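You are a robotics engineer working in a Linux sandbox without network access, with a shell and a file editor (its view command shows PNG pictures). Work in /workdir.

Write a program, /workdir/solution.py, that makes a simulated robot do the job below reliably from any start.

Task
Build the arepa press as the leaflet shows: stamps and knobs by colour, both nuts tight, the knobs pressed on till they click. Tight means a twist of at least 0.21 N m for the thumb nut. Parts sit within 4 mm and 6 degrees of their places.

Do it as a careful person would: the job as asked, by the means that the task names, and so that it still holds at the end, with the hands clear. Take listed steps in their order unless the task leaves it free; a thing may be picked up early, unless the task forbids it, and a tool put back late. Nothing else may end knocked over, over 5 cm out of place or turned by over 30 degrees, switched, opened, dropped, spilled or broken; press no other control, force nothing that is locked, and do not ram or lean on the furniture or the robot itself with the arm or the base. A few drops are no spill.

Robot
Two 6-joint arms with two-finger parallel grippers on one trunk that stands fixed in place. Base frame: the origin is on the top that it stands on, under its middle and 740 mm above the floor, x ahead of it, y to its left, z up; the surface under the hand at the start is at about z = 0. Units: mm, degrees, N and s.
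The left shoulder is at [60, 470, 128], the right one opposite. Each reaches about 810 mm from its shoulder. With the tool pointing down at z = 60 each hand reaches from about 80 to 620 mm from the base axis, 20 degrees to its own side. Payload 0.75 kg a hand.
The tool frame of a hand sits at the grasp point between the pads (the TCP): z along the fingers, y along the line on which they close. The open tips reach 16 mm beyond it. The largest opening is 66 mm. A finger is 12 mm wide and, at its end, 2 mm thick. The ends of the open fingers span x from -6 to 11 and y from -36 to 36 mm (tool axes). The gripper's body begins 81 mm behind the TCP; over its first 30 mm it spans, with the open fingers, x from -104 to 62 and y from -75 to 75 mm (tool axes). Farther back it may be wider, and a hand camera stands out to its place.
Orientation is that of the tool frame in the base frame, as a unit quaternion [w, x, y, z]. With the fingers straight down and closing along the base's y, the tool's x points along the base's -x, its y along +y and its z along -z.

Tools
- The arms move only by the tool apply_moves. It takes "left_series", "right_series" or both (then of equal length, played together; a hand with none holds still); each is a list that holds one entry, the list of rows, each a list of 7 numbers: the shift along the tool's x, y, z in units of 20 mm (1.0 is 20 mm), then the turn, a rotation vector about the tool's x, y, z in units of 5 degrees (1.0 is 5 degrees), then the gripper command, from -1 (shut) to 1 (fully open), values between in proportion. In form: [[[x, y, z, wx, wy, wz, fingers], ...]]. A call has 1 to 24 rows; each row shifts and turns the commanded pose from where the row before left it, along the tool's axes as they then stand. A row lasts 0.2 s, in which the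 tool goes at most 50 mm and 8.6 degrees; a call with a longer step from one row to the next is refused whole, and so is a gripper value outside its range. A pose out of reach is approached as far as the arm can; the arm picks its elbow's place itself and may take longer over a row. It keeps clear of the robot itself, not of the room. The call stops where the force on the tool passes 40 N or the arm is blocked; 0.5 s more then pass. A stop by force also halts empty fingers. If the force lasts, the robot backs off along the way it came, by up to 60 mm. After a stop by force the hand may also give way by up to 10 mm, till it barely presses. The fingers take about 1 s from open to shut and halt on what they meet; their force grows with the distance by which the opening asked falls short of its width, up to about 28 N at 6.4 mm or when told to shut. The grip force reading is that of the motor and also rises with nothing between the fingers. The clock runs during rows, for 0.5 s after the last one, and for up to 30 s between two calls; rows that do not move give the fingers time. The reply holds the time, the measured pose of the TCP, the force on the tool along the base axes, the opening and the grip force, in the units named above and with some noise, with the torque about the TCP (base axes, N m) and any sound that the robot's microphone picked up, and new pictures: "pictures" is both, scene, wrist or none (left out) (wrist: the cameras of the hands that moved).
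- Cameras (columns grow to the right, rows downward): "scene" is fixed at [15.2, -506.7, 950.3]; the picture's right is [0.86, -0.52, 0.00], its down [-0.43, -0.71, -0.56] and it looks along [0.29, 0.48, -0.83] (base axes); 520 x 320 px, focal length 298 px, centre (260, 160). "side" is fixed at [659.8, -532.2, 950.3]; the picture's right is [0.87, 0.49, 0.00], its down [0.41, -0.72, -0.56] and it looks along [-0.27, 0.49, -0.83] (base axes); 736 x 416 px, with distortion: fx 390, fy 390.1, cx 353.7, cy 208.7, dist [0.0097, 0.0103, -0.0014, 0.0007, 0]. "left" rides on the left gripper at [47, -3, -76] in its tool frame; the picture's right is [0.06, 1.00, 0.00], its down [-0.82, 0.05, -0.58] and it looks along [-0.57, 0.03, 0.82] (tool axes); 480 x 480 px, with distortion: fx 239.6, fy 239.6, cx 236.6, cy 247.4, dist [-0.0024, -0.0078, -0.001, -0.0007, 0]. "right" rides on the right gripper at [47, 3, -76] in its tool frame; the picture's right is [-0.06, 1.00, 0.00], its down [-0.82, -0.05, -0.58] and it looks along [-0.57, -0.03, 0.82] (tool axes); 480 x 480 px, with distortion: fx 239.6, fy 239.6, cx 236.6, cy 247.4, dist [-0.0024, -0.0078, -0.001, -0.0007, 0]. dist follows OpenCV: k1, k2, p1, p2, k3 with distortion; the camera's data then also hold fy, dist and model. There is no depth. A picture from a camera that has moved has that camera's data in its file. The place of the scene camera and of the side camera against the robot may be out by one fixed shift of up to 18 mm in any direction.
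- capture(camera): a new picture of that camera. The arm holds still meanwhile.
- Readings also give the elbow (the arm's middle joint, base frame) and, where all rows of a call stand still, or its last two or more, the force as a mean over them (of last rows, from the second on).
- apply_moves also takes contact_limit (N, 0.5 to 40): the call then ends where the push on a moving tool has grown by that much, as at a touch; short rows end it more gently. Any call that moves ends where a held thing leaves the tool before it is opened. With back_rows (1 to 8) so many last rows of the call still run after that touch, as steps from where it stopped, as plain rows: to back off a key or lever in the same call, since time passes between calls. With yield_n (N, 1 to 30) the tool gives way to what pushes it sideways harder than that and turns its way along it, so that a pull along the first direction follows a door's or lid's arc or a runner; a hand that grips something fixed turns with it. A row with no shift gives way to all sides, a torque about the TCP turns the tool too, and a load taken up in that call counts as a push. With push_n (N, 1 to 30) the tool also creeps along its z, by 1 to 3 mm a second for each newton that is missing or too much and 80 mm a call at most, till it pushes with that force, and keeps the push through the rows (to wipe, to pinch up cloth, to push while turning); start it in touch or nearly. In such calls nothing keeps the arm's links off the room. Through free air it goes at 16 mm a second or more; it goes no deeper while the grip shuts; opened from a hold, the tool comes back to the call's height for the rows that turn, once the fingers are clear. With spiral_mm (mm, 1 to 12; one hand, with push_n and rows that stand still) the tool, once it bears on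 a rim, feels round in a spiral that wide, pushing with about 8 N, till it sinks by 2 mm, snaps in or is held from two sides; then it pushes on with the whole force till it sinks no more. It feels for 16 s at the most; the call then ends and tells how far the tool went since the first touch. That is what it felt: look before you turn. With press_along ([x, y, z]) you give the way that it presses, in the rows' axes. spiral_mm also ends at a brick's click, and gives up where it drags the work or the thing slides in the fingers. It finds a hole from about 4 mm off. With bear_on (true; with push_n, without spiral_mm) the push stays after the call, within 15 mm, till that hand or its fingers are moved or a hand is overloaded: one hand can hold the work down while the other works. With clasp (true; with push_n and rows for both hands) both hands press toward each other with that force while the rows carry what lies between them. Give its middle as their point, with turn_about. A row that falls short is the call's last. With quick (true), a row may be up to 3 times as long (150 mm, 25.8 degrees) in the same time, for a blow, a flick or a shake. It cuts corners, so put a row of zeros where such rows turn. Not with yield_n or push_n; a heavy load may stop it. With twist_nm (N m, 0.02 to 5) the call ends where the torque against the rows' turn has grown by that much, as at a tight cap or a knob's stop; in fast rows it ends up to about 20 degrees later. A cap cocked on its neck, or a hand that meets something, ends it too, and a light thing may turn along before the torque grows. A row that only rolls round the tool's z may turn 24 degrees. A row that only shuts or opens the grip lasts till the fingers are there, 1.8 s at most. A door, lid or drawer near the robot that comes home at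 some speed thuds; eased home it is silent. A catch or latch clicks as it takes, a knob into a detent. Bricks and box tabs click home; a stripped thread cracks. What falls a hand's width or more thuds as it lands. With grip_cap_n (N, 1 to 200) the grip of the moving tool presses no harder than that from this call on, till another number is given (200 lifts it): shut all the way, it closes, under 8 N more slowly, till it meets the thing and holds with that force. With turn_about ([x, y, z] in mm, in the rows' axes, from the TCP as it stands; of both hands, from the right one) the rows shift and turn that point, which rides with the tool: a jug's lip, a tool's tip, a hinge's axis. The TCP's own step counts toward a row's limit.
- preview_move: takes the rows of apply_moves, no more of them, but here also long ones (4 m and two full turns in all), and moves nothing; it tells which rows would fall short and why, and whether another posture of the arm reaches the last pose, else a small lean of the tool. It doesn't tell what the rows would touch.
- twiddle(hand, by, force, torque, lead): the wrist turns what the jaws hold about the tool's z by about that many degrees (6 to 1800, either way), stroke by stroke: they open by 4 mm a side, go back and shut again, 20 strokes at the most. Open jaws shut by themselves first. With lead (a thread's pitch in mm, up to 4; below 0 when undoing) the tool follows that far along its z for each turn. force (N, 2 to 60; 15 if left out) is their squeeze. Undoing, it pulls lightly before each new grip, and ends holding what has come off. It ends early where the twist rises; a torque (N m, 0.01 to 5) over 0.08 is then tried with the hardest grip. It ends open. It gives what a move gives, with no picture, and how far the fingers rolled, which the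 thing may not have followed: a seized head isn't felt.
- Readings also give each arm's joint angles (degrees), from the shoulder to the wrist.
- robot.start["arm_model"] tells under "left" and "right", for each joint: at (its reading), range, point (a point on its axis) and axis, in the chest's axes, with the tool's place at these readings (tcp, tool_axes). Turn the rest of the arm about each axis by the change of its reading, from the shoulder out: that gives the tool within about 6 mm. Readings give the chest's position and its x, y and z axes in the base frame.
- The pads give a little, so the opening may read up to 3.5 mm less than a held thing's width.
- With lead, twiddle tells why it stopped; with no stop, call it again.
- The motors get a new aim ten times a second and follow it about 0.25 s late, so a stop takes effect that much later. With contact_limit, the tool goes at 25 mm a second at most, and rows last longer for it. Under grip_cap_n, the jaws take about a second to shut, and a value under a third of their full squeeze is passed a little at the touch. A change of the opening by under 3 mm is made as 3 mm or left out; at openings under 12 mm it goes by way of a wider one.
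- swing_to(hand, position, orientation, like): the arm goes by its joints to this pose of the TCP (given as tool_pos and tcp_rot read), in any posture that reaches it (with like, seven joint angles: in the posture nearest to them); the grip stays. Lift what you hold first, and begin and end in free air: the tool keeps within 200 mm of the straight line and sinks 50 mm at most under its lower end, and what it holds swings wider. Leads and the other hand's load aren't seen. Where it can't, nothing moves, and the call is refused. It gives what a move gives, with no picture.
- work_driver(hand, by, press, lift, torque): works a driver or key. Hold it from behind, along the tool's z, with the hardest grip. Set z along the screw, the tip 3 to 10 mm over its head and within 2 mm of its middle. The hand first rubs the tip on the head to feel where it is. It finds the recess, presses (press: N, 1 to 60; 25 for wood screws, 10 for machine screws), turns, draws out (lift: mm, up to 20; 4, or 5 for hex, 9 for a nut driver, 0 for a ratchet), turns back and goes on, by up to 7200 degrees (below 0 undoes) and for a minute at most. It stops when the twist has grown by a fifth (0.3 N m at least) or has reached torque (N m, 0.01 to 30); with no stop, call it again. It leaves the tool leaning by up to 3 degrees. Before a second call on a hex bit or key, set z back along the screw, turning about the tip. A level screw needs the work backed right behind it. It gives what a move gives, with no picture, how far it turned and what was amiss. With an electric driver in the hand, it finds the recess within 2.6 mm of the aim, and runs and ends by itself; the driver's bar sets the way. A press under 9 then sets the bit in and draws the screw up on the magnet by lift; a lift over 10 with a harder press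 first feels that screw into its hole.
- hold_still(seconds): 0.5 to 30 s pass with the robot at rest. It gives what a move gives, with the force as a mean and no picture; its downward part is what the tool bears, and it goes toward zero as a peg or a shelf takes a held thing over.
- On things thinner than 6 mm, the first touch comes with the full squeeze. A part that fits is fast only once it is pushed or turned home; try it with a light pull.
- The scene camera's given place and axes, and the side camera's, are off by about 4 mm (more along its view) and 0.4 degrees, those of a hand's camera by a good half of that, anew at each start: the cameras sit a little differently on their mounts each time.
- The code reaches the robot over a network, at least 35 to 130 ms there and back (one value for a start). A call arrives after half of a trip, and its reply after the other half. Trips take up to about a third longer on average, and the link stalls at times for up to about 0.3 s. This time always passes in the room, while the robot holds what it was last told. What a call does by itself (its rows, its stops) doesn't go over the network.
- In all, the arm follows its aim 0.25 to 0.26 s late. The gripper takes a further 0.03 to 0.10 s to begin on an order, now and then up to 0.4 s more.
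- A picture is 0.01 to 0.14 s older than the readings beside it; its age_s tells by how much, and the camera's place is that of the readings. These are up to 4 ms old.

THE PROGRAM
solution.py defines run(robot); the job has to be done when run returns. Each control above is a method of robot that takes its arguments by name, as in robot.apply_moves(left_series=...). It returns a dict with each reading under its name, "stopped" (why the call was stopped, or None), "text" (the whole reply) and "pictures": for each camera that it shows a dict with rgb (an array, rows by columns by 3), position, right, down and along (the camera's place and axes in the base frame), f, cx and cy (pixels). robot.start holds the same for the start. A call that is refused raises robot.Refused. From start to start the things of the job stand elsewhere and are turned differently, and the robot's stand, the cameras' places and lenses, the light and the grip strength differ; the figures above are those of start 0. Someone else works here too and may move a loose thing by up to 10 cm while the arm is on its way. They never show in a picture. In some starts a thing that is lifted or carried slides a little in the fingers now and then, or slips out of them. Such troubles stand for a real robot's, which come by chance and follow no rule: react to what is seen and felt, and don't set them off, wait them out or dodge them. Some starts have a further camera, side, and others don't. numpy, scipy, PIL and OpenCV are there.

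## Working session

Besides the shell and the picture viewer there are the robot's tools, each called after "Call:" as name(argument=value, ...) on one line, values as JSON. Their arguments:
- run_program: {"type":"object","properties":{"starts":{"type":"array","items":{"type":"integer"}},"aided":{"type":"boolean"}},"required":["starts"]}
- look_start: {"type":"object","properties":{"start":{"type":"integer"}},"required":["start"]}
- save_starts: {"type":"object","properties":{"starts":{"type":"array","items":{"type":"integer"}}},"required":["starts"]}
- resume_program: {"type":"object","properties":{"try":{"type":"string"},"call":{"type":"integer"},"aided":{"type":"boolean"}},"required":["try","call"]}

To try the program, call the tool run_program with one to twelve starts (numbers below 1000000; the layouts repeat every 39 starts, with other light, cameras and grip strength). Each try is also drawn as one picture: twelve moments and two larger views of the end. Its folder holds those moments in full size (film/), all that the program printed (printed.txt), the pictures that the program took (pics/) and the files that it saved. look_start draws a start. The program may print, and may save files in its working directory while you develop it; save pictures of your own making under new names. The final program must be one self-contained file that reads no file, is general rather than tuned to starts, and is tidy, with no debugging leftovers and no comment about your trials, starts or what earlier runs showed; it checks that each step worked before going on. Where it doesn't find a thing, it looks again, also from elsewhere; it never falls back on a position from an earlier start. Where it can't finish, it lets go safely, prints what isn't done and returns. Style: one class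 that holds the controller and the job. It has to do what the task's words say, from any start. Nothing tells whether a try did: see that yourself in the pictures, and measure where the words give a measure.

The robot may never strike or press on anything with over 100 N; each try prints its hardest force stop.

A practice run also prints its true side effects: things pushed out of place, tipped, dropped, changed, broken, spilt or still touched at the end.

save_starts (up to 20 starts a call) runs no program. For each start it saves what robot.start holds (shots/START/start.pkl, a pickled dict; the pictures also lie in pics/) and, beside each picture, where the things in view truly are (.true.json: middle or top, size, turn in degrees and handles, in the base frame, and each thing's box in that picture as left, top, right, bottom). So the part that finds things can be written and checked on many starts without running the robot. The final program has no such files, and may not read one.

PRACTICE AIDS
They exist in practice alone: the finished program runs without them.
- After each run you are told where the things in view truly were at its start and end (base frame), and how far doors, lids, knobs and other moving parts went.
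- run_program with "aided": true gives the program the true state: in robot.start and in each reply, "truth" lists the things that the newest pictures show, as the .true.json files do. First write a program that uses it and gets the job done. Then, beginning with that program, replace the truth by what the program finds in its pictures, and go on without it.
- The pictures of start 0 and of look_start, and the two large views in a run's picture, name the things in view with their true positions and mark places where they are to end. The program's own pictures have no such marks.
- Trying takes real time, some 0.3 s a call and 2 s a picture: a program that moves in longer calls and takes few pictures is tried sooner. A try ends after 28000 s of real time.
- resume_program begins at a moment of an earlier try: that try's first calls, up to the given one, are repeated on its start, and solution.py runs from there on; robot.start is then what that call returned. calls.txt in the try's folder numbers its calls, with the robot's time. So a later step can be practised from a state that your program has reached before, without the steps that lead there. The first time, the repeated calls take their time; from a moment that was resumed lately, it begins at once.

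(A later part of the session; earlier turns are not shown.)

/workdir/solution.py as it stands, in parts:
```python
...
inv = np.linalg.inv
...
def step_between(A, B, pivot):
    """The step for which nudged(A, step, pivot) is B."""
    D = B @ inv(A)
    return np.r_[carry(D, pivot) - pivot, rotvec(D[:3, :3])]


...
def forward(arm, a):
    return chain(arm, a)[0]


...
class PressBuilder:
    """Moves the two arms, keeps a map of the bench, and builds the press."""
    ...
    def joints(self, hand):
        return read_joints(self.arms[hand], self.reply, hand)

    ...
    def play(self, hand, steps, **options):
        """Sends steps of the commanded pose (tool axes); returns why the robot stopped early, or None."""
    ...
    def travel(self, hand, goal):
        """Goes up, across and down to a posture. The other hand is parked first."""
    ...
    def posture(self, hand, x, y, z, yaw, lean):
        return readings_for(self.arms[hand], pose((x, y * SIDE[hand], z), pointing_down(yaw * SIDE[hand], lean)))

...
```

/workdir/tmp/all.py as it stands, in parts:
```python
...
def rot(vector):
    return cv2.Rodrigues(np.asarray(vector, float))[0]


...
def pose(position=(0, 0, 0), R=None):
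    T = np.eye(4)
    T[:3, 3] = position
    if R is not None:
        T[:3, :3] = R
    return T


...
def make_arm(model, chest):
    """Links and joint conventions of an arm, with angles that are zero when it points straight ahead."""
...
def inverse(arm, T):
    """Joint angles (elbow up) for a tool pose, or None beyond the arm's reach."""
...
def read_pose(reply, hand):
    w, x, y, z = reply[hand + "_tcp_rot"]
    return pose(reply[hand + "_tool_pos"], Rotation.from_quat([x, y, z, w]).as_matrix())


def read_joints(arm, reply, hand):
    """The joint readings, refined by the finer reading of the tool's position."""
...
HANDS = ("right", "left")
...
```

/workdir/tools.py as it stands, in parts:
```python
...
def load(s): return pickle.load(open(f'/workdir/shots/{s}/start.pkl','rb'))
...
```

```bash
cd /workdir && cat > s1.py <<'E'
from dv import *
st,L=pickle.load(open(f'runs/008_start{sys.argv[1]}/log.pkl','rb'))
arms={h:make_arm(st['arm_model'][h],np.array([0,0,128.])) for h in HANDS}
C={h:read_pose(st,h) for h in HANDS}; prev={h:read_joints(arms[h],st,h) for h in HANDS}; pc={h:inverse(arms[h],C[h]) for h in HANDS}
lo,hi=int(sys.argv[2]),int(sys.argv[3])
for n,(k,a,o) in enumerate(L,1):
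    for h in HANDS:
        if h+'_series' in a:
            rows=a[h+'_series'][0]
            for r in rows: C[h]=C[h]@pose(np.array(r[:3])*20,rot(np.radians(np.array(r[3:6])*5)))
            c=inverse(arms[h],C[h]); j=read_joints(arms[h],o,h)
            if lo<=n<=hi and c is not None: print(n,h[0],len(rows),'dcmd',np.degrees(c-pc[h]).round(1),'moved',np.degrees(j-prev[h]).round(1),'lag',np.degrees(c-j), 'a',np.degrees(j).round(0), o['stopped'] or '')
            prev[h]=j; pc[h]=c if c is not None else pc[h]
E
python s1.py 0 60 130 | sed 's/  */ /g'
```

```text
60 l 1 dcmd [0. 0. 0. 0. 0. 0.] moved [0. 0. 0. 0. 0. 0.] lag [ 0.09 0.2 -0.43 -0.45 -0.37 0.04] a [-61. -52. 46. 21. 75. -46.] 
61 l 22 dcmd [ 40.4 -60.5 68.1 -24.2 13.7 47.3] moved [ 40.1 -60.4 68. -24.6 12.6 46.8] lag [ 0.42 0.06 -0.31 -0.1 0.66 0.49] a [ -21. -113. 114. -3. 88. 1.] 
62 l 1 dcmd [0. 0. 0. 0. 0. 0.] moved [0. 0. 0. 0. 0. 0.] lag [ 0.42 0.06 -0.31 -0.1 0.66 0.49] a [ -21. -113. 114. -3. 88. 1.] 
63 l 11 dcmd [ -1.6 8.1 18.1 1.2 -24.9 28.3] moved [ -0.9 7.6 17. 1.1 -23.8 29.2] lag [-0.23 0.53 0.77 -0.03 -0.4 -0.41] a [ -21. -105. 131. -2. 64. 30.] 
64 l 1 dcmd [0. 0. 0. 0. 0. 0.] moved [ 0. -0. 0. -0. -0. 0.] lag [-0.23 0.54 0.74 -0.03 -0.37 -0.42] a [ -21. -105. 131. -2. 64. 30.] 
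65 l 4 dcmd [ -0.5 6.3 6.8 0.1 -13.5 -1.2] moved [ -0. 6.3 7.3 -0.2 -14. -0.4] lag [-0.7 0.59 0.22 0.28 0.15 -1.25] a [-22. -99. 138. -2. 50. 29.] 
66 l 4 dcmd [-0.1 2. 0.9 0.5 -3.4 -0.5] moved [-1. 1.9 0.6 0.8 -3.1 -1.8] lag [ 0.19 0.68 0.52 -0.02 -0.22 0.03] a [-22. -97. 139. -1. 47. 28.] 
67 l 2 dcmd [0. 0. 0. 0. 0. 0.] moved [ 0. 0. 0. 0. -0.1 0. ] lag [ 0.19 0.66 0.5 -0.03 -0.15 0.03] a [-22. -97. 139. -1. 47. 28.] 
68 l 2 dcmd [ 0. -5. -2.8 -0.6 6.2 0.4] moved [ 0.6 -3.3 -2. -0.7 5.7 1. ] lag [-0.39 -0.97 -0.23 0.08 0.37 -0.62] a [ -22. -100. 137. -2. 52. 29.] 
69 l 24 dcmd [-24.3 47.2 -79.1 0.7 32.5 -14.7] moved [-25. 46.4 -79. 1.2 32.5 -15.8] lag [ 0.25 -0.19 -0.33 -0.43 0.36 0.48] a [-47. -54. 58. -1. 85. 13.] 
70 l 4 dcmd [ -0. 4.2 11.8 -0.6 -15.3 0.4] moved [ -0.2 3.3 11.6 -0.3 -14.9 0. ] lag [ 0.42 0.7 -0.12 -0.82 -0.08 0.84] a [-47. -50. 69. -1. 70. 13.] 
71 l 1 dcmd [0. 0. 0. 0. 0. 0.] moved [-0. 0.1 -0. -0.2 0. 0. ] lag [ 0.43 0.65 -0.12 -0.6 -0.11 0.79] a [-47. -50. 69. -1. 70. 13.] 
72 l 4 dcmd [ 0.7 -0.5 3.3 -0.5 -5.9 1.1] moved [ 1. -0.1 2.7 -0.5 -5.5 1.5] lag [ 0.11 0.24 0.45 -0.6 -0.47 0.36] a [-46. -50. 72. -2. 64. 14.] 
73 l 5 dcmd [-0.5 -0.4 0.6 -0.3 -0.4 -0.5] moved [-0.5 -0.8 1.1 -0.3 -0.9 -0.3] lag [ 0.09 0.61 -0.03 -0.64 0.09 0.23] a [-46. -51. 73. -2. 64. 14.] 
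74 l 4 dcmd [-0. 1.4 0. -0. -0. 0. ] moved [0.1 0.6 0. 0. 0.1 0.3] lag [-0.01 1.43 -0.06 -0.64 -0.03 -0.07] a [-46. -51. 73. -2. 64. 14.] 
75 l 2 dcmd [-0.2 1. 0.1 -0. -0.7 -0.4] moved [-0. 0. 0. -0. -0.1 -0. ] lag [-0.19 2.41 0.04 -0.69 -0.63 -0.49] a [-46. -51. 73. -2. 64. 14.] 
76 l 2 dcmd [0. 0. 0. 0. 0. 0.] moved [ 0.1 1.3 -0. -0. -0.3 -0.3] lag [-0.32 1.11 0.09 -0.67 -0.3 -0.21] a [-46. -49. 73. -2. 63. 14.] 
77 l 5 dcmd [ 0.1 -6. -5.5 0. 10. -0. ] moved [-0.3 -2.7 -5.7 -0. 9.8 -0.7] lag [ 0. -2.22 0.21 -0.64 -0.14 0.46] a [-47. -52. 67. -2. 73. 13.] 
78 l 1 dcmd [0. 0. 0. 0. 0. 0.] moved [ 0. 0. -0. -0. 0.1 -0. ] lag [ 0. -2.23 0.24 -0.64 -0.2 0.46] a [-47. -52. 67. -2. 73. 13.] 
79 l 19 dcmd [-32. -10.5 -5.5 1.4 16.9 -14.6] moved [-32.2 -10.8 -5.3 1.8 16.6 -14.5] lag [ 0.21 -1.87 0.04 -1.05 0.05 0.33] a [-79. -63. 62. -0. 90. -1.] 
80 l 1 dcmd [0. 0. 0. 0. 0. 0.] moved [0. 0. 0. 0. 0. 0.] lag [ 0.21 -1.87 0.04 -1.05 0.05 0.33] a [-79. -63. 62. -0. 90. -1.] 
81 l 9 dcmd [ 1.1 5.2 15.7 -1. -19.3 1.1] moved [ 1.2 3. 15.7 -0.9 -19.1 1.1] lag [ 0.12 0.43 0.01 -1.12 -0.08 0.26] a [-78. -60. 78. -1. 71. 0.] 
82 l 1 dcmd [0. 0. 0. 0. 0. 0.] moved [-0. 0. 0. -0. -0. -0.] lag [ 0.13 0.41 -0.02 -1.12 -0.08 0.27] a [-78. -60. 78. -1. 71. 0.] 
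83 l 4 dcmd [-0.5 4.4 4.1 -1. -7.8 -0.6] moved [-0.4 5. 3.1 -0.8 -7.4 -1.1] lag [ 0.01 -0.14 0.95 -1.23 -0.5 0.74] a [-78. -55. 81. -2. 63. -1.] 
84 l 4 dcmd [ 0.1 0.5 1.9 -0.1 -2.6 0.3] moved [-0.1 0.1 2.7 0.1 -3.3 0.3] lag [ 0.2 0.2 0.17 -1.41 0.19 0.75] a [-78. -55. 84. -2. 60. -1.] 
85 l 5 dcmd [ 0.2 0.3 -0.8 -0.1 0.7 0.4] moved [ 0.4 0.4 -0.8 -0.5 0.8 0.5] lag [ 0.01 0.16 0.2 -1.01 0.06 0.63] a [-78. -54. 83. -3. 61. -0.] 
86 l 2 dcmd [0. 0. 0. 0. 0. 0.] moved [-0. 0.1 0. 0. -0. -0. ] lag [ 0.01 0.09 0.15 -1.02 0.06 0.63] a [-78. -54. 83. -3. 61. -0.] 
87 l 2 dcmd [ 0.1 -3.1 -2.1 0. 3.7 -0. ] moved [ 0. -0.6 -1.4 0.1 3. 0. ] lag [ 0.03 -2.47 -0.55 -1.07 0.75 0.56] a [-78. -55. 82. -2. 64. -0.] 
88 l 24 dcmd [ 26.7 13.3 -41.2 0. 24.2 -0.6] moved [ 26.6 11.1 -42.2 -0.5 25.2 -0.2] lag [ 0.2 -0.21 0.46 -0.54 -0.18 0.14] a [-51. -44. 39. -3. 89. -0.] 
89 l 6 dcmd [-0.2 5.1 8.8 -0. -9.4 0.5] moved [ 0. 4.9 8.3 -0. -9. 0.4] lag [-0.07 -0.08 1.04 -0.54 -0.6 0.26] a [-51. -39. 48. -3. 80. 0.] 
90 l 1 dcmd [0. 0. 0. 0. 0. 0.] moved [-0. 0. 0. 0. -0. 0.] lag [-0.07 -0.08 1.04 -0.54 -0.6 0.26] a [-51. -39. 48. -3. 80. 0.] 
91 l 4 dcmd [-0.3 1.9 -0.4 -0.6 0.5 -0.4] moved [-0.6 1.6 0.4 -0.3 -0.1 -0.6] lag [ 0.25 0.26 0.28 -0.86 -0. 0.5 ] a [-52. -37. 48. -3. 80. -1.] 
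92 l 5 dcmd [ 0.4 0.4 -0.8 0.7 0.6 0.2] moved [ 0.4 0.4 -0.8 0.4 0.9 0.3] lag [ 0.24 0.21 0.32 -0.58 -0.3 0.45] a [-51. -37. 47. -3. 81. -0.] 
93 l 5 dcmd [-0. -0.1 0. 0.3 -0.3 -0. ] moved [ 0. -0. 0.3 0.5 -0.4 -0.1] lag [ 0.23 0.17 0.07 -0.78 -0.19 0.49] a [-51. -37. 48. -2. 80. -0.] 
94 l 5 dcmd [-0. -0. -0.3 -0.2 0.1 0. ] moved [-0.1 -0.1 0.4 -0.2 -0.5 -0.1] lag [ 0.33 0.22 -0.59 -0.78 0.4 0.62] a [-51. -37. 48. -2. 80. -0.] 
95 l 5 dcmd [ 0.1 0.1 -0.7 -0. 0.6 0.1] moved [ 0.3 0.2 -1.4 0. 0.7 0.3] lag [ 0.15 0.03 0.11 -0.79 0.29 0.42] a [-51. -37. 47. -2. 81. -0.] 
96 l 5 dcmd [-0.2 -0.2 0.7 -0. -0.1 -0.2] moved [-0.2 0.3 0.2 -0.1 0.1 -0.1] lag [ 0.19 -0.45 0.61 -0.69 0.1 0.36] a [-51. -36. 47. -3. 81. -0.] 
97 l 3 dcmd [-0. 1. 0. 0. -0. 0.] moved [-0. 0.6 0.2 0.1 -0.1 0. ] lag [ 0.19 -0.03 0.44 -0.74 0.21 0.32] a [-51. -36. 47. -3. 81. -0.] 
98 l 2 dcmd [ 0. -1.5 1.2 0. -1.4 -0.3] moved [ 0. -0. 0.4 0. -0.5 -0.3] lag [ 0.24 -1.48 1.23 -0.74 -0.65 0.3 ] a [-51. -36. 47. -2. 80. -1.] 
99 l 2 dcmd [0. 0. 0. 0. 0. 0.] moved [ 0. -0. 0.2 -0.3 -0.1 0.2] lag [ 0.19 -1.48 1.07 -0.45 -0.51 0.14] a [-51. -36. 48. -3. 80. -0.] 
100 l 5 dcmd [ 0.1 -1.4 -10. 0. 11.3 -0.1] moved [ 0. -1.1 -7.6 0.2 9.9 -0.5] lag [ 0.24 -1.78 -1.35 -0.64 0.91 0.53] a [-51. -37. 40. -3. 90. -1.] 
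101 l 1 dcmd [0. 0. 0. 0. 0. 0.] moved [-0. -0. 0. 0. -0. -0.] lag [ 0.25 -1.75 -1.35 -0.66 0.92 0.53] a [-51. -37. 40. -3. 90. -1.] 
102 l 24 dcmd [ 46.9 -59. 49.2 -0.6 6.7 10.2] moved [ 46.5 -60.3 48.1 -1.5 6.7 10.2] lag [ 0.65 -0.46 -0.28 0.19 1. 0.52] a [ -5. -97. 88. -4. 96. 9.] 
103 l 5 dcmd [ 6. -5.9 6.1 -0. 0.9 1.4] moved [ 6.4 -5.9 6. -0.1 1.1 2. ] lag [ 0.21 -0.47 -0.23 0.26 0.78 -0.05] a [ 2. -103. 94. -4. 98. 11.] 
104 r 15 dcmd [ 25.1 40. -31.6 -1.9 -7.8 10. ] moved [ 25.7 38.4 -30.7 -2.1 -7.3 10.7] lag [ 0.45 0.98 -1.09 -0.72 0.14 0.33] a [ 25. -64. 65. -3. 92. -2.] 
105 r 1 dcmd [0. 0. 0. 0. 0. 0.] moved [0. 0. 0. 0. 0. 0.] lag [ 0.45 0.98 -1.09 -0.72 0.14 0.33] a [ 25. -64. 65. -3. 92. -2.] 
106 r 10 dcmd [ 0. -4.3 29.5 0.7 -35.1 -0.1] moved [ -0. -4.6 28.4 1. -34.7 -1. ] lag [ 0.47 1.25 0. -1.05 -0.3 1.26] a [ 25. -68. 93. -2. 57. -3.] 
107 r 1 dcmd [0. 0. 0. 0. 0. 0.] moved [ 0. -0. 0. -0. -0. 0.] lag [ 0.47 1.26 -0.03 -1.04 -0.26 1.26] a [ 25. -68. 93. -2. 57. -3.] 
108 r 4 dcmd [-0. 5.9 2. -0. -7.7 0.7] moved [ 0.2 6.2 2.1 -0.4 -8.1 1.5] lag [ 0.23 0.99 -0.18 -0.7 0.16 0.46] a [ 25. -62. 95. -2. 49. -1.] 
109 r 4 dcmd [-0.1 1.2 0.2 0.5 -1.7 -1.1] moved [ 0.1 1.1 0.3 0.6 -1.8 -0.9] lag [ 0.01 1.14 -0.28 -0.73 0.26 0.22] a [ 25. -61. 95. -2. 47. -2.] 
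110 r 4 dcmd [-0.3 0.2 -0.1 -0.4 0.1 0. ] moved [-0.5 0.6 -0.4 -0.5 0.1 -0.3] lag [ 0.29 0.76 0.01 -0.62 0.25 0.56] a [ 25. -60. 95. -2. 47. -2.] 
111 r 4 dcmd [ 0.3 -0.4 0.3 0.1 -0. 0.3] moved [ 0.1 -0.6 0.6 0.6 -0.3 -0.1] lag [ 0.43 1.02 -0.27 -1.13 0.53 1.02] a [ 25. -61. 96. -2. 47. -2.] 
112 r 2 dcmd [0. 0. 0. 0. 0. 0.] moved [ 0. 0.1 0.1 -0. -0.1 0. ] lag [ 0.4 0.95 -0.33 -1.12 0.61 1. ] a [ 25. -61. 96. -2. 47. -2.] 
113 r 3 dcmd [ 0.1 -3.3 -2.1 0. 3.9 -0. ] moved [ 0.3 -1.1 -1.5 -0.2 4. 0.4] lag [ 0.19 -1.24 -0.95 -0.9 0.56 0.56] a [ 25. -62. 94. -2. 51. -2.] 
114 r 24 dcmd [ 29. 16.6 -55.2 -0.1 33.7 -0.9] moved [ 29.2 13.5 -53.6 -0.9 33.2 -0.3] lag [ 0. 1.81 -2.54 -0.04 1.08 0.01] a [ 54. -49. 41. -3. 84. -2.] 
115 r 8 dcmd [ -0.4 7.5 14.5 -0.7 -16.3 0.9] moved [ -0.1 8.3 12.5 -0.6 -15.5 1. ] lag [-0.3 0.99 -0.49 -0.13 0.26 -0.09] a [ 54. -40. 53. -3. 68. -1.] 
116 r 1 dcmd [0. 0. 0. 0. 0. 0.] moved [-0. 0. 0. 0. -0. 0.] lag [-0.3 0.98 -0.49 -0.13 0.27 -0.09] a [ 54. -40. 53. -3. 68. -1.] 
117 r 4 dcmd [-0.5 0.1 2.6 0.3 -4.4 -0. ] moved [-1. 0.2 2.4 -0. -4.5 0.2] lag [ 0.13 0.95 -0.33 0.24 0.32 -0.31] a [ 53. -40. 56. -3. 64. -1.] 
118 r 5 dcmd [ 0.5 0. 0.1 1.2 0.1 -0.7] moved [ 0.8 0.4 -0.3 1. 0.5 -0.2] lag [-0.23 0.53 0.09 0.44 -0.14 -0.77] a [ 54. -40. 55. -2. 64. -1.] 
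119 r 5 dcmd [-0.4 -0.4 0.4 0.2 -0.5 -0.5] moved [-0.5 -0.5 0.4 0.3 -0.5 -0.7] lag [-0.06 0.65 0.08 0.34 -0.08 -0.55] a [ 54. -40. 56. -2. 64. -2.] 
120 r 5 dcmd [ 0.2 0.1 0. -0.1 0.1 0.2] moved [ 0.1 0. -0.1 -0.2 0.3 0.1] lag [ 0.01 0.76 0.2 0.44 -0.3 -0.46] a [ 54. -40. 56. -2. 64. -2.] 
121 r 5 dcmd [ 0.1 0.1 0.1 0.1 -0.2 0.1] moved [ 0.3 -0. 0.4 0.3 -0.7 0.1] lag [-0.26 0.89 -0.07 0.27 0.17 -0.43] a [ 54. -40. 56. -2. 64. -2.] 
122 r 5 dcmd [-0.3 0.1 -0.3 -0.2 0.5 0. ] moved [-0.3 0.4 -0.2 -0.3 1.1 0.2] lag [-0.27 0.63 -0.15 0.35 -0.45 -0.62] a [ 54. -40. 56. -2. 65. -2.] 
123 r 3 dcmd [ 0. 0.9 -0. -0. 0. 0. ] moved [ 0. 0.1 0. 0. -0.3 -0.3] lag [-0.31 1.4 -0.2 0.31 -0.15 -0.31] a [ 54. -40. 56. -2. 64. -2.] 
124 r 2 dcmd [-0.2 0.6 0.6 0.1 -1.8 0.1] moved [-0. 0. 0.3 -0. -0.7 -0.2] lag [-0.47 2. 0.1 0.41 -1.22 -0.02] a [ 54. -40. 56. -2. 64. -2.] 
125 r 2 dcmd [0. 0. 0. 0. 0. 0.] moved [-0. 0.8 0.1 0. -0.8 0.3] lag [-0.44 1.2 0.04 0.41 -0.46 -0.34] a [ 54. -39. 56. -2. 63. -2.] 
126 r 5 dcmd [-0. -7.5 -2. 0. 7.7 -0. ] moved [-0.2 -4.4 -1.9 0.4 7.3 -0.4] lag [-0.25 -1.84 -0.14 0.06 -0.07 0.01] a [ 54. -43. 54. -2. 70. -2.] 
127 r 1 dcmd [0. 0. 0. 0. 0. 0.] moved [ 0. 0. -0. 0. 0.1 0. ] lag [-0.25 -1.84 -0.12 0.06 -0.13 0.01] a [ 54. -43. 54. -2. 70. -2.] 
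128 r 24 dcmd [-24.3 -71.8 62.5 0.3 20.9 -2.2] moved [-25.7 -74. 62. 0.9 20.7 -3.3] lag [ 1.14 0.37 0.44 -0.57 0.08 1.2 ] a [ 28. -117. 116. -1. 91. -6.] 
129 r 1 dcmd [0. 0. 0. 0. 0. 0.] moved [0. 0. 0. 0. 0. 0.] lag [ 1.14 0.37 0.44 -0.57 0.08 1.2 ] a [ 28. -117. 116. -1. 91. -6.] 
130 r 1 dcmd [0. 0. 0. 0. 0. 0.] moved [0. 0. 0. 0. 0. 0.] lag [ 1.14 0.37 0.44 -0.57 0.08 1.2 ] a [ 28. -117. 116. -1. 91. -6.] 
```

```bash
cd /workdir && cat > tmp/exp1.py <<'E'
def run(robot):
    b=PressBuilder(robot); out=[]; rng=np.random.default_rng(1)
    h='left'; arm=b.arms[h]
    for pi_,place in enumerate([(430,200,230,-35,0),(500,110,215,-40,0)]):
        b.travel(h,b.posture(h,*place))
        c=b.joints(h).copy(); c0=c.copy()
        def go(path):
            nonlocal c
            steps=[]
            for p in path:
                steps.append(step_between(np.eye(4),inv(forward(arm,c))@forward(arm,p),np.zeros(3))); c=p
            b.play(h,steps)
        for name,size,n,ease in [('a',1,2,0),('b',1,4,0),('c',1,8,0),('d',1,16,0),('e',1,8,1),('f',1,16,1),('g',2,4,0),('h',2,8,0),('i',2,16,0),('j',2,12,1),('k',2,22,1),('l',.5,4,0),('m',.5,8,0)]:
            for rep in range(5):
                goal=c0+np.radians(rng.uniform(-.4,.4,6))
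                d=np.radians([1.5,2.5,2,2,2,2])*size*np.array([1,1,1,1,-1,1])
                go([c+(goal-d-np.sign(d)*np.radians(1.5)-c)*t for t in (.33,.66,1,1)]+[goal-d])
                j0=b.joints(h); s=c.copy()
                T=np.arange(1,n+1)/n
                if ease: T=1-(1-T)**2
                go([s+(goal-s)*t for t in T]); j1=b.joints(h)
                go([c]); out.append((pi_,name,size,n,ease,np.degrees(goal-j0),np.degrees(goal-j1),np.degrees(goal-b.joints(h))))
    pickle.dump(out,open('out.pkl','wb'))
E
cat src/[a-f]_*.py src/z_dev.py tmp/exp1.py > solution.py
```

```text
(no output)
```

Call:
run_program(starts=[0,3])

```text
start 0: the program crashed; ended at 328 s after 196 calls; force stops 0; side effects: none; picture: runs/009_start0/film.png
truly, at the start (base frame, mm): arepa press bed middle [387.0, 14.0, 52.0], turned -90.0 degrees; mould ring middle [194.0, -387.0, 14.0], turned 111.0 degrees; yellow dough stamp middle [322.0, -366.0, 56.0], turned -45.0 degrees; mould ring middle [150.0, 39.0, 14.0], turned -46.0 degrees; red dough stamp middle [308.0, 297.0, 56.0], turned 58.0 degrees; mould ring middle [445.0, -293.0, 14.0], turned 0.0 degrees; green dough stamp middle [327.0, -489.0, 56.0], turned 97.0 degrees; mould ring middle [233.0, 400.0, 14.0], turned 136.0 degrees; blue dough stamp middle [328.0, 387.0, 56.0], turned 92.0 degrees; guide bridge middle [286.0, -50.0, 18.0], turned -90.0 degrees; spacer sleeve middle [641.0, 242.0, 28.0], turned 8.0 degrees; spacer sleeve middle [575.0, -190.0, 28.0], turned -130.0 degrees; yellow palm knob middle [602.0, 321.0, 15.0], turned -96.0 degrees; red palm knob middle [496.0, -386.0, 15.0], turned 80.0 degrees; green palm knob middle [486.0, 279.0, 15.0], turned 55.0 degrees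; blue palm knob middle [579.0, -280.0, 15.0], turned 172.0 degrees
truly, at the end (base frame, mm): arepa press bed middle [387.0, 14.0, 52.0], turned -90.0 degrees; mould ring middle [194.0, -387.0, 14.0], turned 111.0 degrees; yellow dough stamp middle [322.0, -366.0, 56.0], turned -45.0 degrees; mould ring middle [150.0, 39.0, 14.0], turned -46.0 degrees; red dough stamp middle [308.0, 297.0, 56.0], turned 58.0 degrees; mould ring middle [445.0, -293.0, 14.0], turned 0.0 degrees; green dough stamp middle [327.0, -489.0, 56.0], turned 97.0 degrees; mould ring middle [233.0, 400.0, 14.0], turned 136.0 degrees; blue dough stamp middle [328.0, 387.0, 56.0], turned 92.0 degrees; guide bridge middle [286.0, -50.0, 18.0], turned -90.0 degrees; spacer sleeve middle [641.0, 242.0, 28.0], turned 8.0 degrees; spacer sleeve middle [575.0, -190.0, 28.0], turned -130.0 degrees; yellow palm knob middle [602.0, 321.0, 15.0], turned -96.0 degrees; red palm knob middle [496.0, -386.0, 15.0], turned 80.0 degrees; green palm knob middle [486.0, 279.0, 15.0], turned 55.0 degrees; blue palm knob middle [579.0, -280.0, 15.0], turned 172.0 degrees
Traceback (most recent call last):
  File "solution.py", line 1317, in run
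    b.travel(h,b.posture(h,*place))
    ~~~~~~~~^^^^^^^^^^^^^^^^^^^^^^^
  File "solution.py", line 914, in travel
    up, down = climb(arm, self.joints(hand), points), climb(arm, goal, points)[::-1]
                                                      ~~~~~^^^^^^^^^^^^^^^^^^^
  File "solution.py", line 761, in climb
    world = carry(true_pose(arm, path[-1]), points)
                  ~~~~~~~~~^^^^^^^^^^^^^^^
  File "solution.py", line 154, in true_pose
    return pose(error[6:9]) @ forward(arm, a + joint_error(error, a)) @ tool_error(error)
                                               ~~~~~~~~~~~^^^^^^^^^^
  File "solution.py", line 143, in joint_error
    upper, fore = cos(a[1]), cos(a[1] + a[2])
                      ~^^^
TypeError: 'NoneType' object is not subscriptable

start 3: the program crashed; ended at 322 s after 196 calls; force stops 0; side effects: none; picture: runs/009_start3/film.png
truly, at the start (base frame, mm): arepa press bed middle [305.0, -90.0, 52.0], turned -89.0 degrees; mould ring middle [295.0, -426.0, 14.0], turned -179.0 degrees; yellow dough stamp middle [211.0, -521.0, 56.0], turned 144.0 degrees; mould ring middle [6.0, 153.0, 14.0], turned 4.0 degrees; red dough stamp middle [186.0, 168.0, 56.0], turned 70.0 degrees; mould ring middle [515.0, -403.0, 14.0], turned 31.0 degrees; green dough stamp middle [330.0, -567.0, 56.0], turned 79.0 degrees; mould ring middle [407.0, 99.0, 14.0], turned -179.0 degrees; blue dough stamp middle [362.0, 261.0, 56.0], turned 73.0 degrees; guide bridge middle [95.0, -108.0, 17.0], turned -86.0 degrees; spacer sleeve middle [255.0, 217.0, 28.0], turned 98.0 degrees; spacer sleeve middle [431.0, -157.0, 28.0], turned 93.0 degrees; yellow palm knob middle [556.0, 187.0, 15.0], turned 98.0 degrees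; red palm knob middle [410.0, -371.0, 15.0], turned -58.0 degrees; green palm knob middle [344.0, 182.0, 15.0], turned 39.0 degrees; blue palm knob middle [223.0, -325.0, 15.0], turned -64.0 degrees
truly, at the end (base frame, mm): arepa press bed middle [305.0, -90.0, 52.0], turned -89.0 degrees; mould ring middle [295.0, -426.0, 14.0], turned -179.0 degrees; yellow dough stamp middle [211.0, -521.0, 56.0], turned 144.0 degrees; mould ring middle [6.0, 153.0, 14.0], turned 4.0 degrees; red dough stamp middle [186.0, 168.0, 56.0], turned 70.0 degrees; mould ring middle [515.0, -403.0, 14.0], turned 31.0 degrees; green dough stamp middle [330.0, -567.0, 56.0], turned 79.0 degrees; mould ring middle [407.0, 99.0, 14.0], turned -179.0 degrees; blue dough stamp middle [362.0, 261.0, 56.0], turned 73.0 degrees; guide bridge middle [95.0, -108.0, 17.0], turned -86.0 degrees; spacer sleeve middle [255.0, 217.0, 28.0], turned 98.0 degrees; spacer sleeve middle [431.0, -157.0, 28.0], turned 93.0 degrees; yellow palm knob middle [556.0, 187.0, 15.0], turned 98.0 degrees; red palm knob middle [410.0, -371.0, 15.0], turned -58.0 degrees; green palm knob middle [344.0, 182.0, 15.0], turned 39.0 degrees; blue palm knob middle [223.0, -325.0, 15.0], turned -64.0 degrees
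Traceback (most recent call last):
  File "solution.py", line 1317, in run
    b.travel(h,b.posture(h,*place))
    ~~~~~~~~^^^^^^^^^^^^^^^^^^^^^^^
  File "solution.py", line 914, in travel
    up, down = climb(arm, self.joints(hand), points), climb(arm, goal, points)[::-1]
                                                      ~~~~~^^^^^^^^^^^^^^^^^^^
  File "solution.py", line 761, in climb
    world = carry(true_pose(arm, path[-1]), points)
                  ~~~~~~~~~^^^^^^^^^^^^^^^
  File "solution.py", line 154, in true_pose
    return pose(error[6:9]) @ forward(arm, a + joint_error(error, a)) @ tool_error(error)
                                               ~~~~~~~~~~~^^^^^^^^^^
  File "solution.py", line 143, in joint_error
    upper, fore = cos(a[1]), cos(a[1] + a[2])
                      ~^^^
TypeError: 'NoneType' object is not subscriptable
```

```bash
cd /workdir && sed -i 's/(500,110,215,-40,0)/(470,130,200,-40,12)/' tmp/exp1.py && cat src/[a-f]_*.py src/z_dev.py tmp/exp1.py > solution.py
```

```text
(no output)
```

Call:
run_program(starts=[0,3], aided=true)

```text
start 0: the program ran to its end; ended at 654 s after 392 calls; force stops 0; side effects: none; picture: runs/010_start0/film.png
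truly, at the start (base frame, mm): arepa press bed middle [387.0, 14.0, 52.0], turned -90.0 degrees; mould ring middle [194.0, -387.0, 14.0], turned 111.0 degrees; yellow dough stamp middle [322.0, -366.0, 56.0], turned -45.0 degrees; mould ring middle [150.0, 39.0, 14.0], turned -46.0 degrees; red dough stamp middle [308.0, 297.0, 56.0], turned 58.0 degrees; mould ring middle [445.0, -293.0, 14.0], turned 0.0 degrees; green dough stamp middle [327.0, -489.0, 56.0], turned 97.0 degrees; mould ring middle [233.0, 400.0, 14.0], turned 136.0 degrees; blue dough stamp middle [328.0, 387.0, 56.0], turned 92.0 degrees; guide bridge middle [286.0, -50.0, 18.0], turned -90.0 degrees; spacer sleeve middle [641.0, 242.0, 28.0], turned 8.0 degrees; spacer sleeve middle [575.0, -190.0, 28.0], turned -130.0 degrees; yellow palm knob middle [602.0, 321.0, 15.0], turned -96.0 degrees; red palm knob middle [496.0, -386.0, 15.0], turned 80.0 degrees; green palm knob middle [486.0, 279.0, 15.0], turned 55.0 degrees; blue palm knob middle [579.0, -280.0, 15.0], turned 172.0 degrees
truly, at the end (base frame, mm): arepa press bed middle [387.0, 14.0, 52.0], turned -90.0 degrees; mould ring middle [194.0, -387.0, 14.0], turned 111.0 degrees; yellow dough stamp middle [322.0, -366.0, 56.0], turned -45.0 degrees; mould ring middle [150.0, 39.0, 14.0], turned -46.0 degrees; red dough stamp middle [308.0, 297.0, 56.0], turned 58.0 degrees; mould ring middle [445.0, -293.0, 14.0], turned 0.0 degrees; green dough stamp middle [327.0, -489.0, 56.0], turned 97.0 degrees; mould ring middle [233.0, 400.0, 14.0], turned 136.0 degrees; blue dough stamp middle [328.0, 387.0, 56.0], turned 92.0 degrees; guide bridge middle [286.0, -50.0, 18.0], turned -90.0 degrees; spacer sleeve middle [641.0, 242.0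, 28.0], turned 8.0 degrees; spacer sleeve middle [575.0, -190.0, 28.0], turned -130.0 degrees; yellow palm knob middle [602.0, 321.0, 15.0], turned -96.0 degrees; red palm knob middle [496.0, -386.0, 15.0], turned 80.0 degrees; green palm knob middle [486.0, 279.0, 15.0], turned 55.0 degrees; blue palm knob middle [579.0, -280.0, 15.0], turned 172.0 degrees

start 3: the program ran to its end; ended at 644 s after 392 calls; force stops 0; side effects: none; picture: runs/010_start3/film.png
truly, at the start (base frame, mm): arepa press bed middle [305.0, -90.0, 52.0], turned -89.0 degrees; mould ring middle [295.0, -426.0, 14.0], turned -179.0 degrees; yellow dough stamp middle [211.0, -521.0, 56.0], turned 144.0 degrees; mould ring middle [6.0, 153.0, 14.0], turned 4.0 degrees; red dough stamp middle [186.0, 168.0, 56.0], turned 70.0 degrees; mould ring middle [515.0, -403.0, 14.0], turned 31.0 degrees; green dough stamp middle [330.0, -567.0, 56.0], turned 79.0 degrees; mould ring middle [407.0, 99.0, 14.0], turned -179.0 degrees; blue dough stamp middle [362.0, 261.0, 56.0], turned 73.0 degrees; guide bridge middle [95.0, -108.0, 17.0], turned -86.0 degrees; spacer sleeve middle [255.0, 217.0, 28.0], turned 98.0 degrees; spacer sleeve middle [431.0, -157.0, 28.0], turned 93.0 degrees; yellow palm knob middle [556.0, 187.0, 15.0], turned 98.0 degrees; red palm knob middle [410.0, -371.0, 15.0], turned -58.0 degrees; green palm knob middle [344.0, 182.0, 15.0], turned 39.0 degrees; blue palm knob middle [223.0, -325.0, 15.0], turned -64.0 degrees
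truly, at the end (base frame, mm): arepa press bed middle [305.0, -90.0, 52.0], turned -89.0 degrees; mould ring middle [295.0, -426.0, 14.0], turned -179.0 degrees; yellow dough stamp middle [211.0, -521.0, 56.0], turned 144.0 degrees; mould ring middle [6.0, 153.0, 14.0], turned 4.0 degrees; red dough stamp middle [186.0, 168.0, 56.0], turned 70.0 degrees; mould ring middle [515.0, -403.0, 14.0], turned 31.0 degrees; green dough stamp middle [330.0, -567.0, 56.0], turned 79.0 degrees; mould ring middle [407.0, 99.0, 14.0], turned -179.0 degrees; blue dough stamp middle [362.0, 261.0, 56.0], turned 73.0 degrees; guide bridge middle [95.0, -108.0, 17.0], turned -86.0 degrees; spacer sleeve middle [255.0, 217.0, 28.0], turned 98.0 degrees; spacer sleeve middle [431.0, -157.0, 28.0], turned 93.0 degrees; yellow palm knob middle [556.0, 187.0, 15.0], turned 98.0 degrees; red palm knob middle [410.0, -371.0, 15.0], turned -58.0 degrees; green palm knob middle [344.0, 182.0, 15.0], turned 39.0 degrees; blue palm knob middle [223.0, -325.0, 15.0], turned -64.0 degrees
```

```bash
cd /workdir && cat > s2.py <<'E'
import pickle,numpy as np
np.set_printoptions(suppress=True,precision=2,linewidth=200,floatmode='fixed',sign=' ')
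for s in (0,3):
    O=pickle.load(open(f'runs/010_start{s}/out.pkl','rb'))
    for p in (0,1):
        for name in 'abcdefghijklm':
            R=[o for o in O if o[0]==p and o[1]==name]
            L=np.array([o[6] for o in R]); L2=np.array([o[7] for o in R])
            print(s,p,name,R[0][2:5],'mean',L.mean(0),'sd',L.std(0),'creep',abs(L2-L).max(0))
E
python s2.py
```

```text
0 0 a (1, 2, 0) mean [ 0.23  0.62 -0.63 -0.14  0.50 -0.06] sd [ 0.12  0.24  0.37  0.06  0.29  0.15] creep [ 0.08  0.18  0.36  0.20  0.31  0.11]
0 0 b (1, 4, 0) mean [ 0.26  0.58 -0.51 -0.13  0.33 -0.02] sd [ 0.13  0.30  0.52  0.05  0.30  0.19] creep [ 0.04  0.07  0.09  0.01  0.08  0.12]
0 0 c (1, 8, 0) mean [ 0.24  0.58 -0.72 -0.04  0.58 -0.08] sd [ 0.06  0.16  0.21  0.09  0.15  0.10] creep [ 0.04  0.10  0.01  0.01  0.02  0.02]
0 0 d (1, 16, 0) mean [ 0.31  0.67 -1.07 -0.12  0.84 -0.05] sd [ 0.07  0.19  0.30  0.11  0.19  0.09] creep [ 0.01  0.11  0.05  0.10  0.05  0.00]
0 0 e (1, 8, 1) mean [ 0.30  0.78 -1.42 -0.07  1.13 -0.04] sd [ 0.03  0.07  0.13  0.05  0.06  0.05] creep [ 0.03  0.04  0.11  0.03  0.11  0.07]
0 0 f (1, 16, 1) mean [ 0.18  0.70 -1.58 -0.19  1.03 -0.18] sd [ 0.09  0.19  0.20  0.10  0.12  0.11] creep [ 0.02  0.02  0.01  0.01  0.01  0.01]
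0 0 g (2, 4, 0) mean [ 0.18  0.74 -1.31 -0.16  0.85 -0.15] sd [ 0.23  0.48  0.70  0.14  0.41  0.30] creep [ 0.11  0.26  0.15  0.19  0.23  0.09]
0 0 h (2, 8, 0) mean [ 0.20  0.77 -1.30 -0.10  0.89 -0.19] sd [ 0.08  0.21  0.30  0.11  0.16  0.12] creep [ 0.03  0.10  0.10  0.10  0.10  0.14]
0 0 i (2, 16, 0) mean [ 0.24  0.73 -1.53 -0.10  1.07 -0.16] sd [ 0.06  0.14  0.08  0.11  0.09  0.12] creep [ 0.02  0.05  0.26  0.20  0.15  0.06]
0 0 j (2, 12, 1) mean [ 0.22  0.73 -1.30 -0.15  0.97 -0.13] sd [ 0.09  0.19  0.29  0.13  0.25  0.08] creep [ 0.04  0.02  0.20  0.03  0.04  0.02]
0 0 k (2, 22, 1) mean [ 0.13  0.55 -1.31 -0.23  0.93 -0.21] sd [ 0.05  0.15  0.25  0.09  0.22  0.04] creep [ 0.02  0.10  0.04  0.02  0.01  0.01]
0 0 l (0.5, 4, 0) mean [ 0.12  0.61 -1.33 -0.15  0.89 -0.19] sd [ 0.06  0.15  0.15  0.11  0.06  0.08] creep [ 0.02  0.07  0.18  0.10  0.09  0.01]
0 0 m (0.5, 8, 0) mean [ 0.13  0.67 -1.59 -0.26  1.19 -0.23] sd [ 0.06  0.10  0.13  0.13  0.14  0.14] creep [ 0.01  0.01  0.03  0.00  0.06  0.00]
0 1 a (1, 2, 0) mean [ 0.39 -0.34  0.95  0.06 -0.02 -0.08] sd [ 0.08  0.27  0.55  0.05  0.33  0.11] creep [ 0.05  0.20  0.07  0.21  0.13  0.08]
0 1 b (1, 4, 0) mean [ 0.39 -0.44  1.22  0.09 -0.15 -0.09] sd [ 0.08  0.17  0.37  0.04  0.27  0.13] creep [ 0.01  0.05  0.17  0.04  0.22  0.06]
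0 1 c (1, 8, 0) mean [ 0.32 -0.41  0.93  0.23  0.03 -0.12] sd [ 0.11  0.11  0.16  0.06  0.13  0.18] creep [ 0.04  0.02  0.10  0.15  0.10  0.02]
0 1 d (1, 16, 0) mean [ 0.33 -0.35  0.60  0.14  0.40 -0.11] sd [ 0.03  0.07  0.17  0.09  0.17  0.03] creep [ 0.04  0.01  0.02  0.01  0.06  0.01]
0 1 e (1, 8, 1) mean [ 0.41 -0.44  0.63  0.09  0.38  0.01] sd [ 0.12  0.14  0.15  0.11  0.13  0.17] creep [ 0.00  0.06  0.05  0.00  0.03  0.00]
0 1 f (1, 16, 1) mean [ 0.42 -0.43  0.38  0.08  0.41 -0.04] sd [ 0.04  0.22  0.24  0.13  0.18  0.08] creep [ 0.00  0.00  0.00  0.00  0.00  0.00]
0 1 g (2, 4, 0) mean [ 0.51 -0.07  0.43  0.15  0.29  0.09] sd [ 0.11  0.22  0.33  0.09  0.19  0.14] creep [ 0.02  0.04  0.16  0.06  0.12  0.07]
0 1 h (2, 8, 0) mean [ 0.56 -0.38  0.59  0.06  0.35  0.05] sd [ 0.07  0.16  0.29  0.11  0.17  0.07] creep [ 0.06  0.20  0.05  0.01  0.06  0.07]
0 1 i (2, 16, 0) mean [ 0.49 -0.65  1.03  0.11  0.03 -0.07] sd [ 0.06  0.19  0.19  0.10  0.10  0.13] creep [ 0.07  0.03  0.19  0.03  0.08  0.09]
0 1 j (2, 12, 1) mean [ 0.40 -0.56  0.69  0.12  0.36 -0.12] sd [ 0.06  0.16  0.21  0.14  0.11  0.11] creep [ 0.01  0.18  0.22  0.15  0.19  0.05]
0 1 k (2, 22, 1) mean [ 0.47 -0.66  0.88  0.08  0.35 -0.08] sd [ 0.05  0.12  0.19  0.13  0.14  0.11] creep [ 0.00  0.01  0.00  0.00  0.00  0.00]
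0 1 l (0.5, 4, 0) mean [ 0.43 -0.28  0.43  0.10  0.60  0.04] sd [ 0.08  0.17  0.22  0.04  0.14  0.06] creep [ 0.04  0.07  0.23  0.15  0.19  0.13]
0 1 m (0.5, 8, 0) mean [ 0.51 -0.52  0.63  0.07  0.52  0.02] sd [ 0.08  0.27  0.36  0.10  0.28  0.14] creep [ 0.01  0.11  0.10  0.06  0.10  0.00]
3 0 a (1, 2, 0) mean [ 0.21 -0.06  1.18  0.27 -0.55  0.18] sd [ 0.13  0.22  0.44  0.07  0.30  0.21] creep [ 0.06  0.06  0.08  0.09  0.13  0.09]
3 0 b (1, 4, 0) mean [ 0.08  0.05  0.85  0.19 -0.28  0.06] sd [ 0.11  0.29  0.45  0.06  0.31  0.17] creep [ 0.02  0.21  0.38  0.22  0.21  0.05]
3 0 c (1, 8, 0) mean [-0.02  0.09  0.88  0.33 -0.36  0.00] sd [ 0.04  0.12  0.11  0.04  0.09  0.13] creep [ 0.02  0.01  0.06  0.03  0.07  0.07]
3 0 d (1, 16, 0) mean [ 0.04  0.01  0.64  0.13 -0.13 -0.09] sd [ 0.09  0.17  0.37  0.11  0.26  0.17] creep [ 0.02  0.04  0.02  0.05  0.01  0.01]
3 0 e (1, 8, 1) mean [-0.11  0.20  0.12  0.29  0.25 -0.14] sd [ 0.11  0.17  0.42  0.07  0.31  0.19] creep [ 0.01  0.01  0.05  0.00  0.04  0.01]
3 0 f (1, 16, 1) mean [-0.21  0.27 -0.15  0.23  0.41 -0.17] sd [ 0.06  0.13  0.26  0.11  0.14  0.15] creep [ 0.02  0.00  0.11  0.01  0.01  0.01]
3 0 g (2, 4, 0) mean [-0.30  0.34 -0.06  0.29  0.32 -0.42] sd [ 0.09  0.23  0.45  0.04  0.32  0.15] creep [ 0.05  0.11  0.11  0.05  0.14  0.08]
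3 0 h (2, 8, 0) mean [-0.10  0.57 -0.36  0.19  0.34 -0.22] sd [ 0.05  0.16  0.24  0.07  0.14  0.11] creep [ 0.03  0.08  0.12  0.05  0.09  0.07]
3 0 i (2, 16, 0) mean [-0.22  0.56 -0.45  0.25  0.42 -0.28] sd [ 0.13  0.13  0.12  0.12  0.10  0.15] creep [ 0.07  0.10  0.04  0.02  0.05  0.09]
3 0 j (2, 12, 1) mean [-0.19  0.58 -0.44  0.22  0.49 -0.25] sd [ 0.09  0.15  0.25  0.14  0.17  0.08] creep [ 0.01  0.05  0.08  0.00  0.07  0.00]
3 0 k (2, 22, 1) mean [-0.23  0.41 -0.29  0.20  0.38 -0.25] sd [ 0.06  0.19  0.09  0.12  0.05  0.08] creep [ 0.00  0.01  0.02  0.00  0.01  0.00]
3 0 l (0.5, 4, 0) mean [-0.18  0.63 -0.47  0.26  0.42 -0.29] sd [ 0.06  0.18  0.20  0.09  0.16  0.10] creep [ 0.07  0.14  0.06  0.02  0.03  0.09]
3 0 m (0.5, 8, 0) mean [-0.24  0.88 -1.10  0.18  0.92 -0.33] sd [ 0.07  0.16  0.26  0.17  0.13  0.22] creep [ 0.04  0.02  0.04  0.02  0.05  0.07]
3 1 a (1, 2, 0) mean [ 0.62  0.21 -0.14 -0.02  0.95  0.58] sd [ 0.22  0.11  0.17  0.20  0.31  0.27] creep [ 0.05  0.17  0.28  0.10  0.13  0.08]
3 1 b (1, 4, 0) mean [ 0.58  0.11  0.03 -0.05  0.77  0.58] sd [ 0.02  0.28  0.50  0.10  0.39  0.08] creep [ 0.02  0.03  0.09  0.06  0.11  0.07]
3 1 c (1, 8, 0) mean [ 0.57 -0.01  0.11  0.05  0.77  0.51] sd [ 0.06  0.26  0.33  0.09  0.18  0.10] creep [ 0.06  0.01  0.01  0.02  0.01  0.02]
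3 1 d (1, 16, 0) mean [ 0.67  0.15 -0.16 -0.08  1.08  0.60] sd [ 0.09  0.08  0.08  0.09  0.04  0.24] creep [ 0.05  0.05  0.22  0.02  0.07  0.07]
3 1 e (1, 8, 1) mean [ 0.68  0.13 -0.07 -0.03  1.06  0.66] sd [ 0.06  0.18  0.19  0.07  0.14  0.12] creep [ 0.01  0.01  0.22  0.02  0.09  0.06]
3 1 f (1, 16, 1) mean [ 0.70  0.13 -0.27 -0.10  0.99  0.66] sd [ 0.07  0.07  0.13  0.15  0.17  0.15] creep [ 0.00  0.00  0.00  0.00  0.00  0.00]
3 1 g (2, 4, 0) mean [ 0.73  0.35  0.04  0.04  0.71  0.64] sd [ 0.10  0.28  0.46  0.08  0.31  0.21] creep [ 0.04  0.03  0.23  0.09  0.16  0.08]
3 1 h (2, 8, 0) mean [ 0.81  0.15  0.09 -0.10  0.77  0.68] sd [ 0.07  0.10  0.17  0.13  0.15  0.09] creep [ 0.04  0.16  0.09  0.05  0.12  0.04]
3 1 i (2, 16, 0) mean [ 0.69  0.23 -0.17 -0.02  0.98  0.66] sd [ 0.05  0.14  0.17  0.14  0.22  0.08] creep [ 0.04  0.08  0.02  0.05  0.04  0.08]
3 1 j (2, 12, 1) mean [ 0.70  0.18 -0.12  0.09  0.99  0.62] sd [ 0.04  0.17  0.18  0.09  0.15  0.19] creep [ 0.06  0.02  0.08  0.02  0.11  0.09]
3 1 k (2, 22, 1) mean [ 0.68  0.14 -0.30 -0.04  1.11  0.74] sd [ 0.04  0.20  0.36  0.09  0.33  0.15] creep [ 0.01  0.04  0.02  0.00  0.02  0.00]
3 1 l (0.5, 4, 0) mean [ 0.63  0.23 -0.36  0.15  1.04  0.65] sd [ 0.08  0.19  0.33  0.09  0.26  0.14] creep [ 0.01  0.12  0.02  0.08  0.02  0.05]
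3 1 m (0.5, 8, 0) mean [ 0.74  0.26 -0.19  0.04  1.11  0.74] sd [ 0.06  0.07  0.16  0.14  0.15  0.13] creep [ 0.06  0.02  0.06  0.02  0.05  0.08]
```

```bash
cd /workdir && cat > s2.py <<'E'
import pickle,numpy as np
np.set_printoptions(suppress=True,precision=2,linewidth=200,floatmode='fixed',sign=' ')
OO=[pickle.load(open(f'runs/010_start{s}/out.pkl','rb')) for s in (0,3)]
for name in 'abcdefghijklm':
    D=[];M=[];B=[]
    for O in OO:
        for p in (0,1):
            R=[o for o in O if o[0]==p and o[1]==name]
            d=np.array([o[6]-o[5] for o in R]); M.append(d.mean(0)); D+=list(d-d.mean(0))
            b=np.array([y[5]-x[6] for x,y in zip(R,R[1:])]); B+=list(b-b.mean(0))
    print(name,R[0][2:5],'sd move',np.std(D,0)*1.12,'sd back',np.std(B,0)*1.15,'mean',np.mean(M,0)+np.array([1.5,2.5,2,2,-2,2])*R[0][2]*-1)
E
python s2.py; grep -n "" runs/010_start0/calls.txt | sed -n 3,6p | cut -c1-400
```

```text
a (1, 2, 0) sd move [ 0.13  0.43  0.63  0.17  0.43  0.13] sd back [ 0.21  0.47  0.61  0.14  0.52  0.35] mean [-3.03 -4.35 -3.97 -3.99  4.00 -3.99]
b (1, 4, 0) sd move [ 0.11  0.54  0.64  0.14  0.40  0.23] sd back [ 0.18  0.37  0.80  0.16  0.56  0.25] mean [-3.00 -4.38 -3.68 -4.00  3.90 -3.94]
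c (1, 8, 0) sd move [ 0.18  0.39  0.65  0.13  0.38  0.22] sd back [ 0.14  0.33  0.78  0.08  0.40  0.24] mean [-3.09 -4.14 -4.28 -3.91  4.24 -4.00]
d (1, 16, 0) sd move [ 0.15  0.33  0.58  0.13  0.41  0.26] sd back [ 0.13  0.29  0.69  0.12  0.44  0.21] mean [-3.00 -4.33 -4.14 -4.06  4.23 -4.01]
e (1, 8, 1) sd move [ 0.21  0.23  0.46  0.16  0.38  0.32] sd back [ 0.17  0.27  0.45  0.12  0.38  0.25] mean [-3.01 -4.54 -3.80 -3.94  3.98 -3.97]
f (1, 16, 1) sd move [ 0.18  0.42  0.55  0.16  0.38  0.27] sd back [ 0.20  0.35  0.48  0.12  0.37  0.28] mean [-3.14 -4.36 -4.21 -4.04  4.14 -4.12]
g (2, 4, 0) sd move [ 0.20  0.43  0.64  0.19  0.53  0.29] sd back [ 0.19  0.50  0.74  0.14  0.40  0.21] mean [-6.00 -9.63 -7.56 -7.94  7.92 -7.92]
h (2, 8, 0) sd move [ 0.15  0.39  0.63  0.16  0.41  0.17] sd back [ 0.17  0.35  0.67  0.17  0.44  0.21] mean [-5.97 -9.77 -7.45 -7.97  7.88 -7.93]
i (2, 16, 0) sd move [ 0.17  0.40  0.66  0.16  0.48  0.25] sd back [ 0.18  0.42  0.75  0.14  0.57  0.26] mean [-6.11 -9.82 -7.55 -7.87  7.94 -8.01]
j (2, 12, 1) sd move [ 0.21  0.44  0.57  0.20  0.33  0.21] sd back [ 0.20  0.33  0.54  0.19  0.37  0.19] mean [-6.11 -9.60 -7.85 -7.90  8.22 -8.03]
k (2, 22, 1) sd move [ 0.32  0.47  0.71  0.20  0.34  0.35] sd back [ 0.25  0.46  0.90  0.17  0.54  0.24] mean [-6.18 -9.78 -7.60 -7.94  8.04 -7.98]
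l (0.5, 4, 0) sd move [ 0.13  0.26  0.44  0.12  0.36  0.18] sd back [ 0.17  0.27  0.66  0.14  0.51  0.20] mean [-1.54 -1.89 -1.90 -2.02  2.03 -1.97]
m (0.5, 8, 0) sd move [ 0.15  0.27  0.46  0.20  0.36  0.23] sd back [ 0.15  0.37  0.62  0.21  0.45  0.24] mean [-1.49 -1.80 -2.07 -2.07  2.16 -1.94]
3:3 5.2 s apply_moves
4:4 6.0 s apply_moves
5:5 7.6 s apply_moves
6:6 8.6 s apply_moves
```

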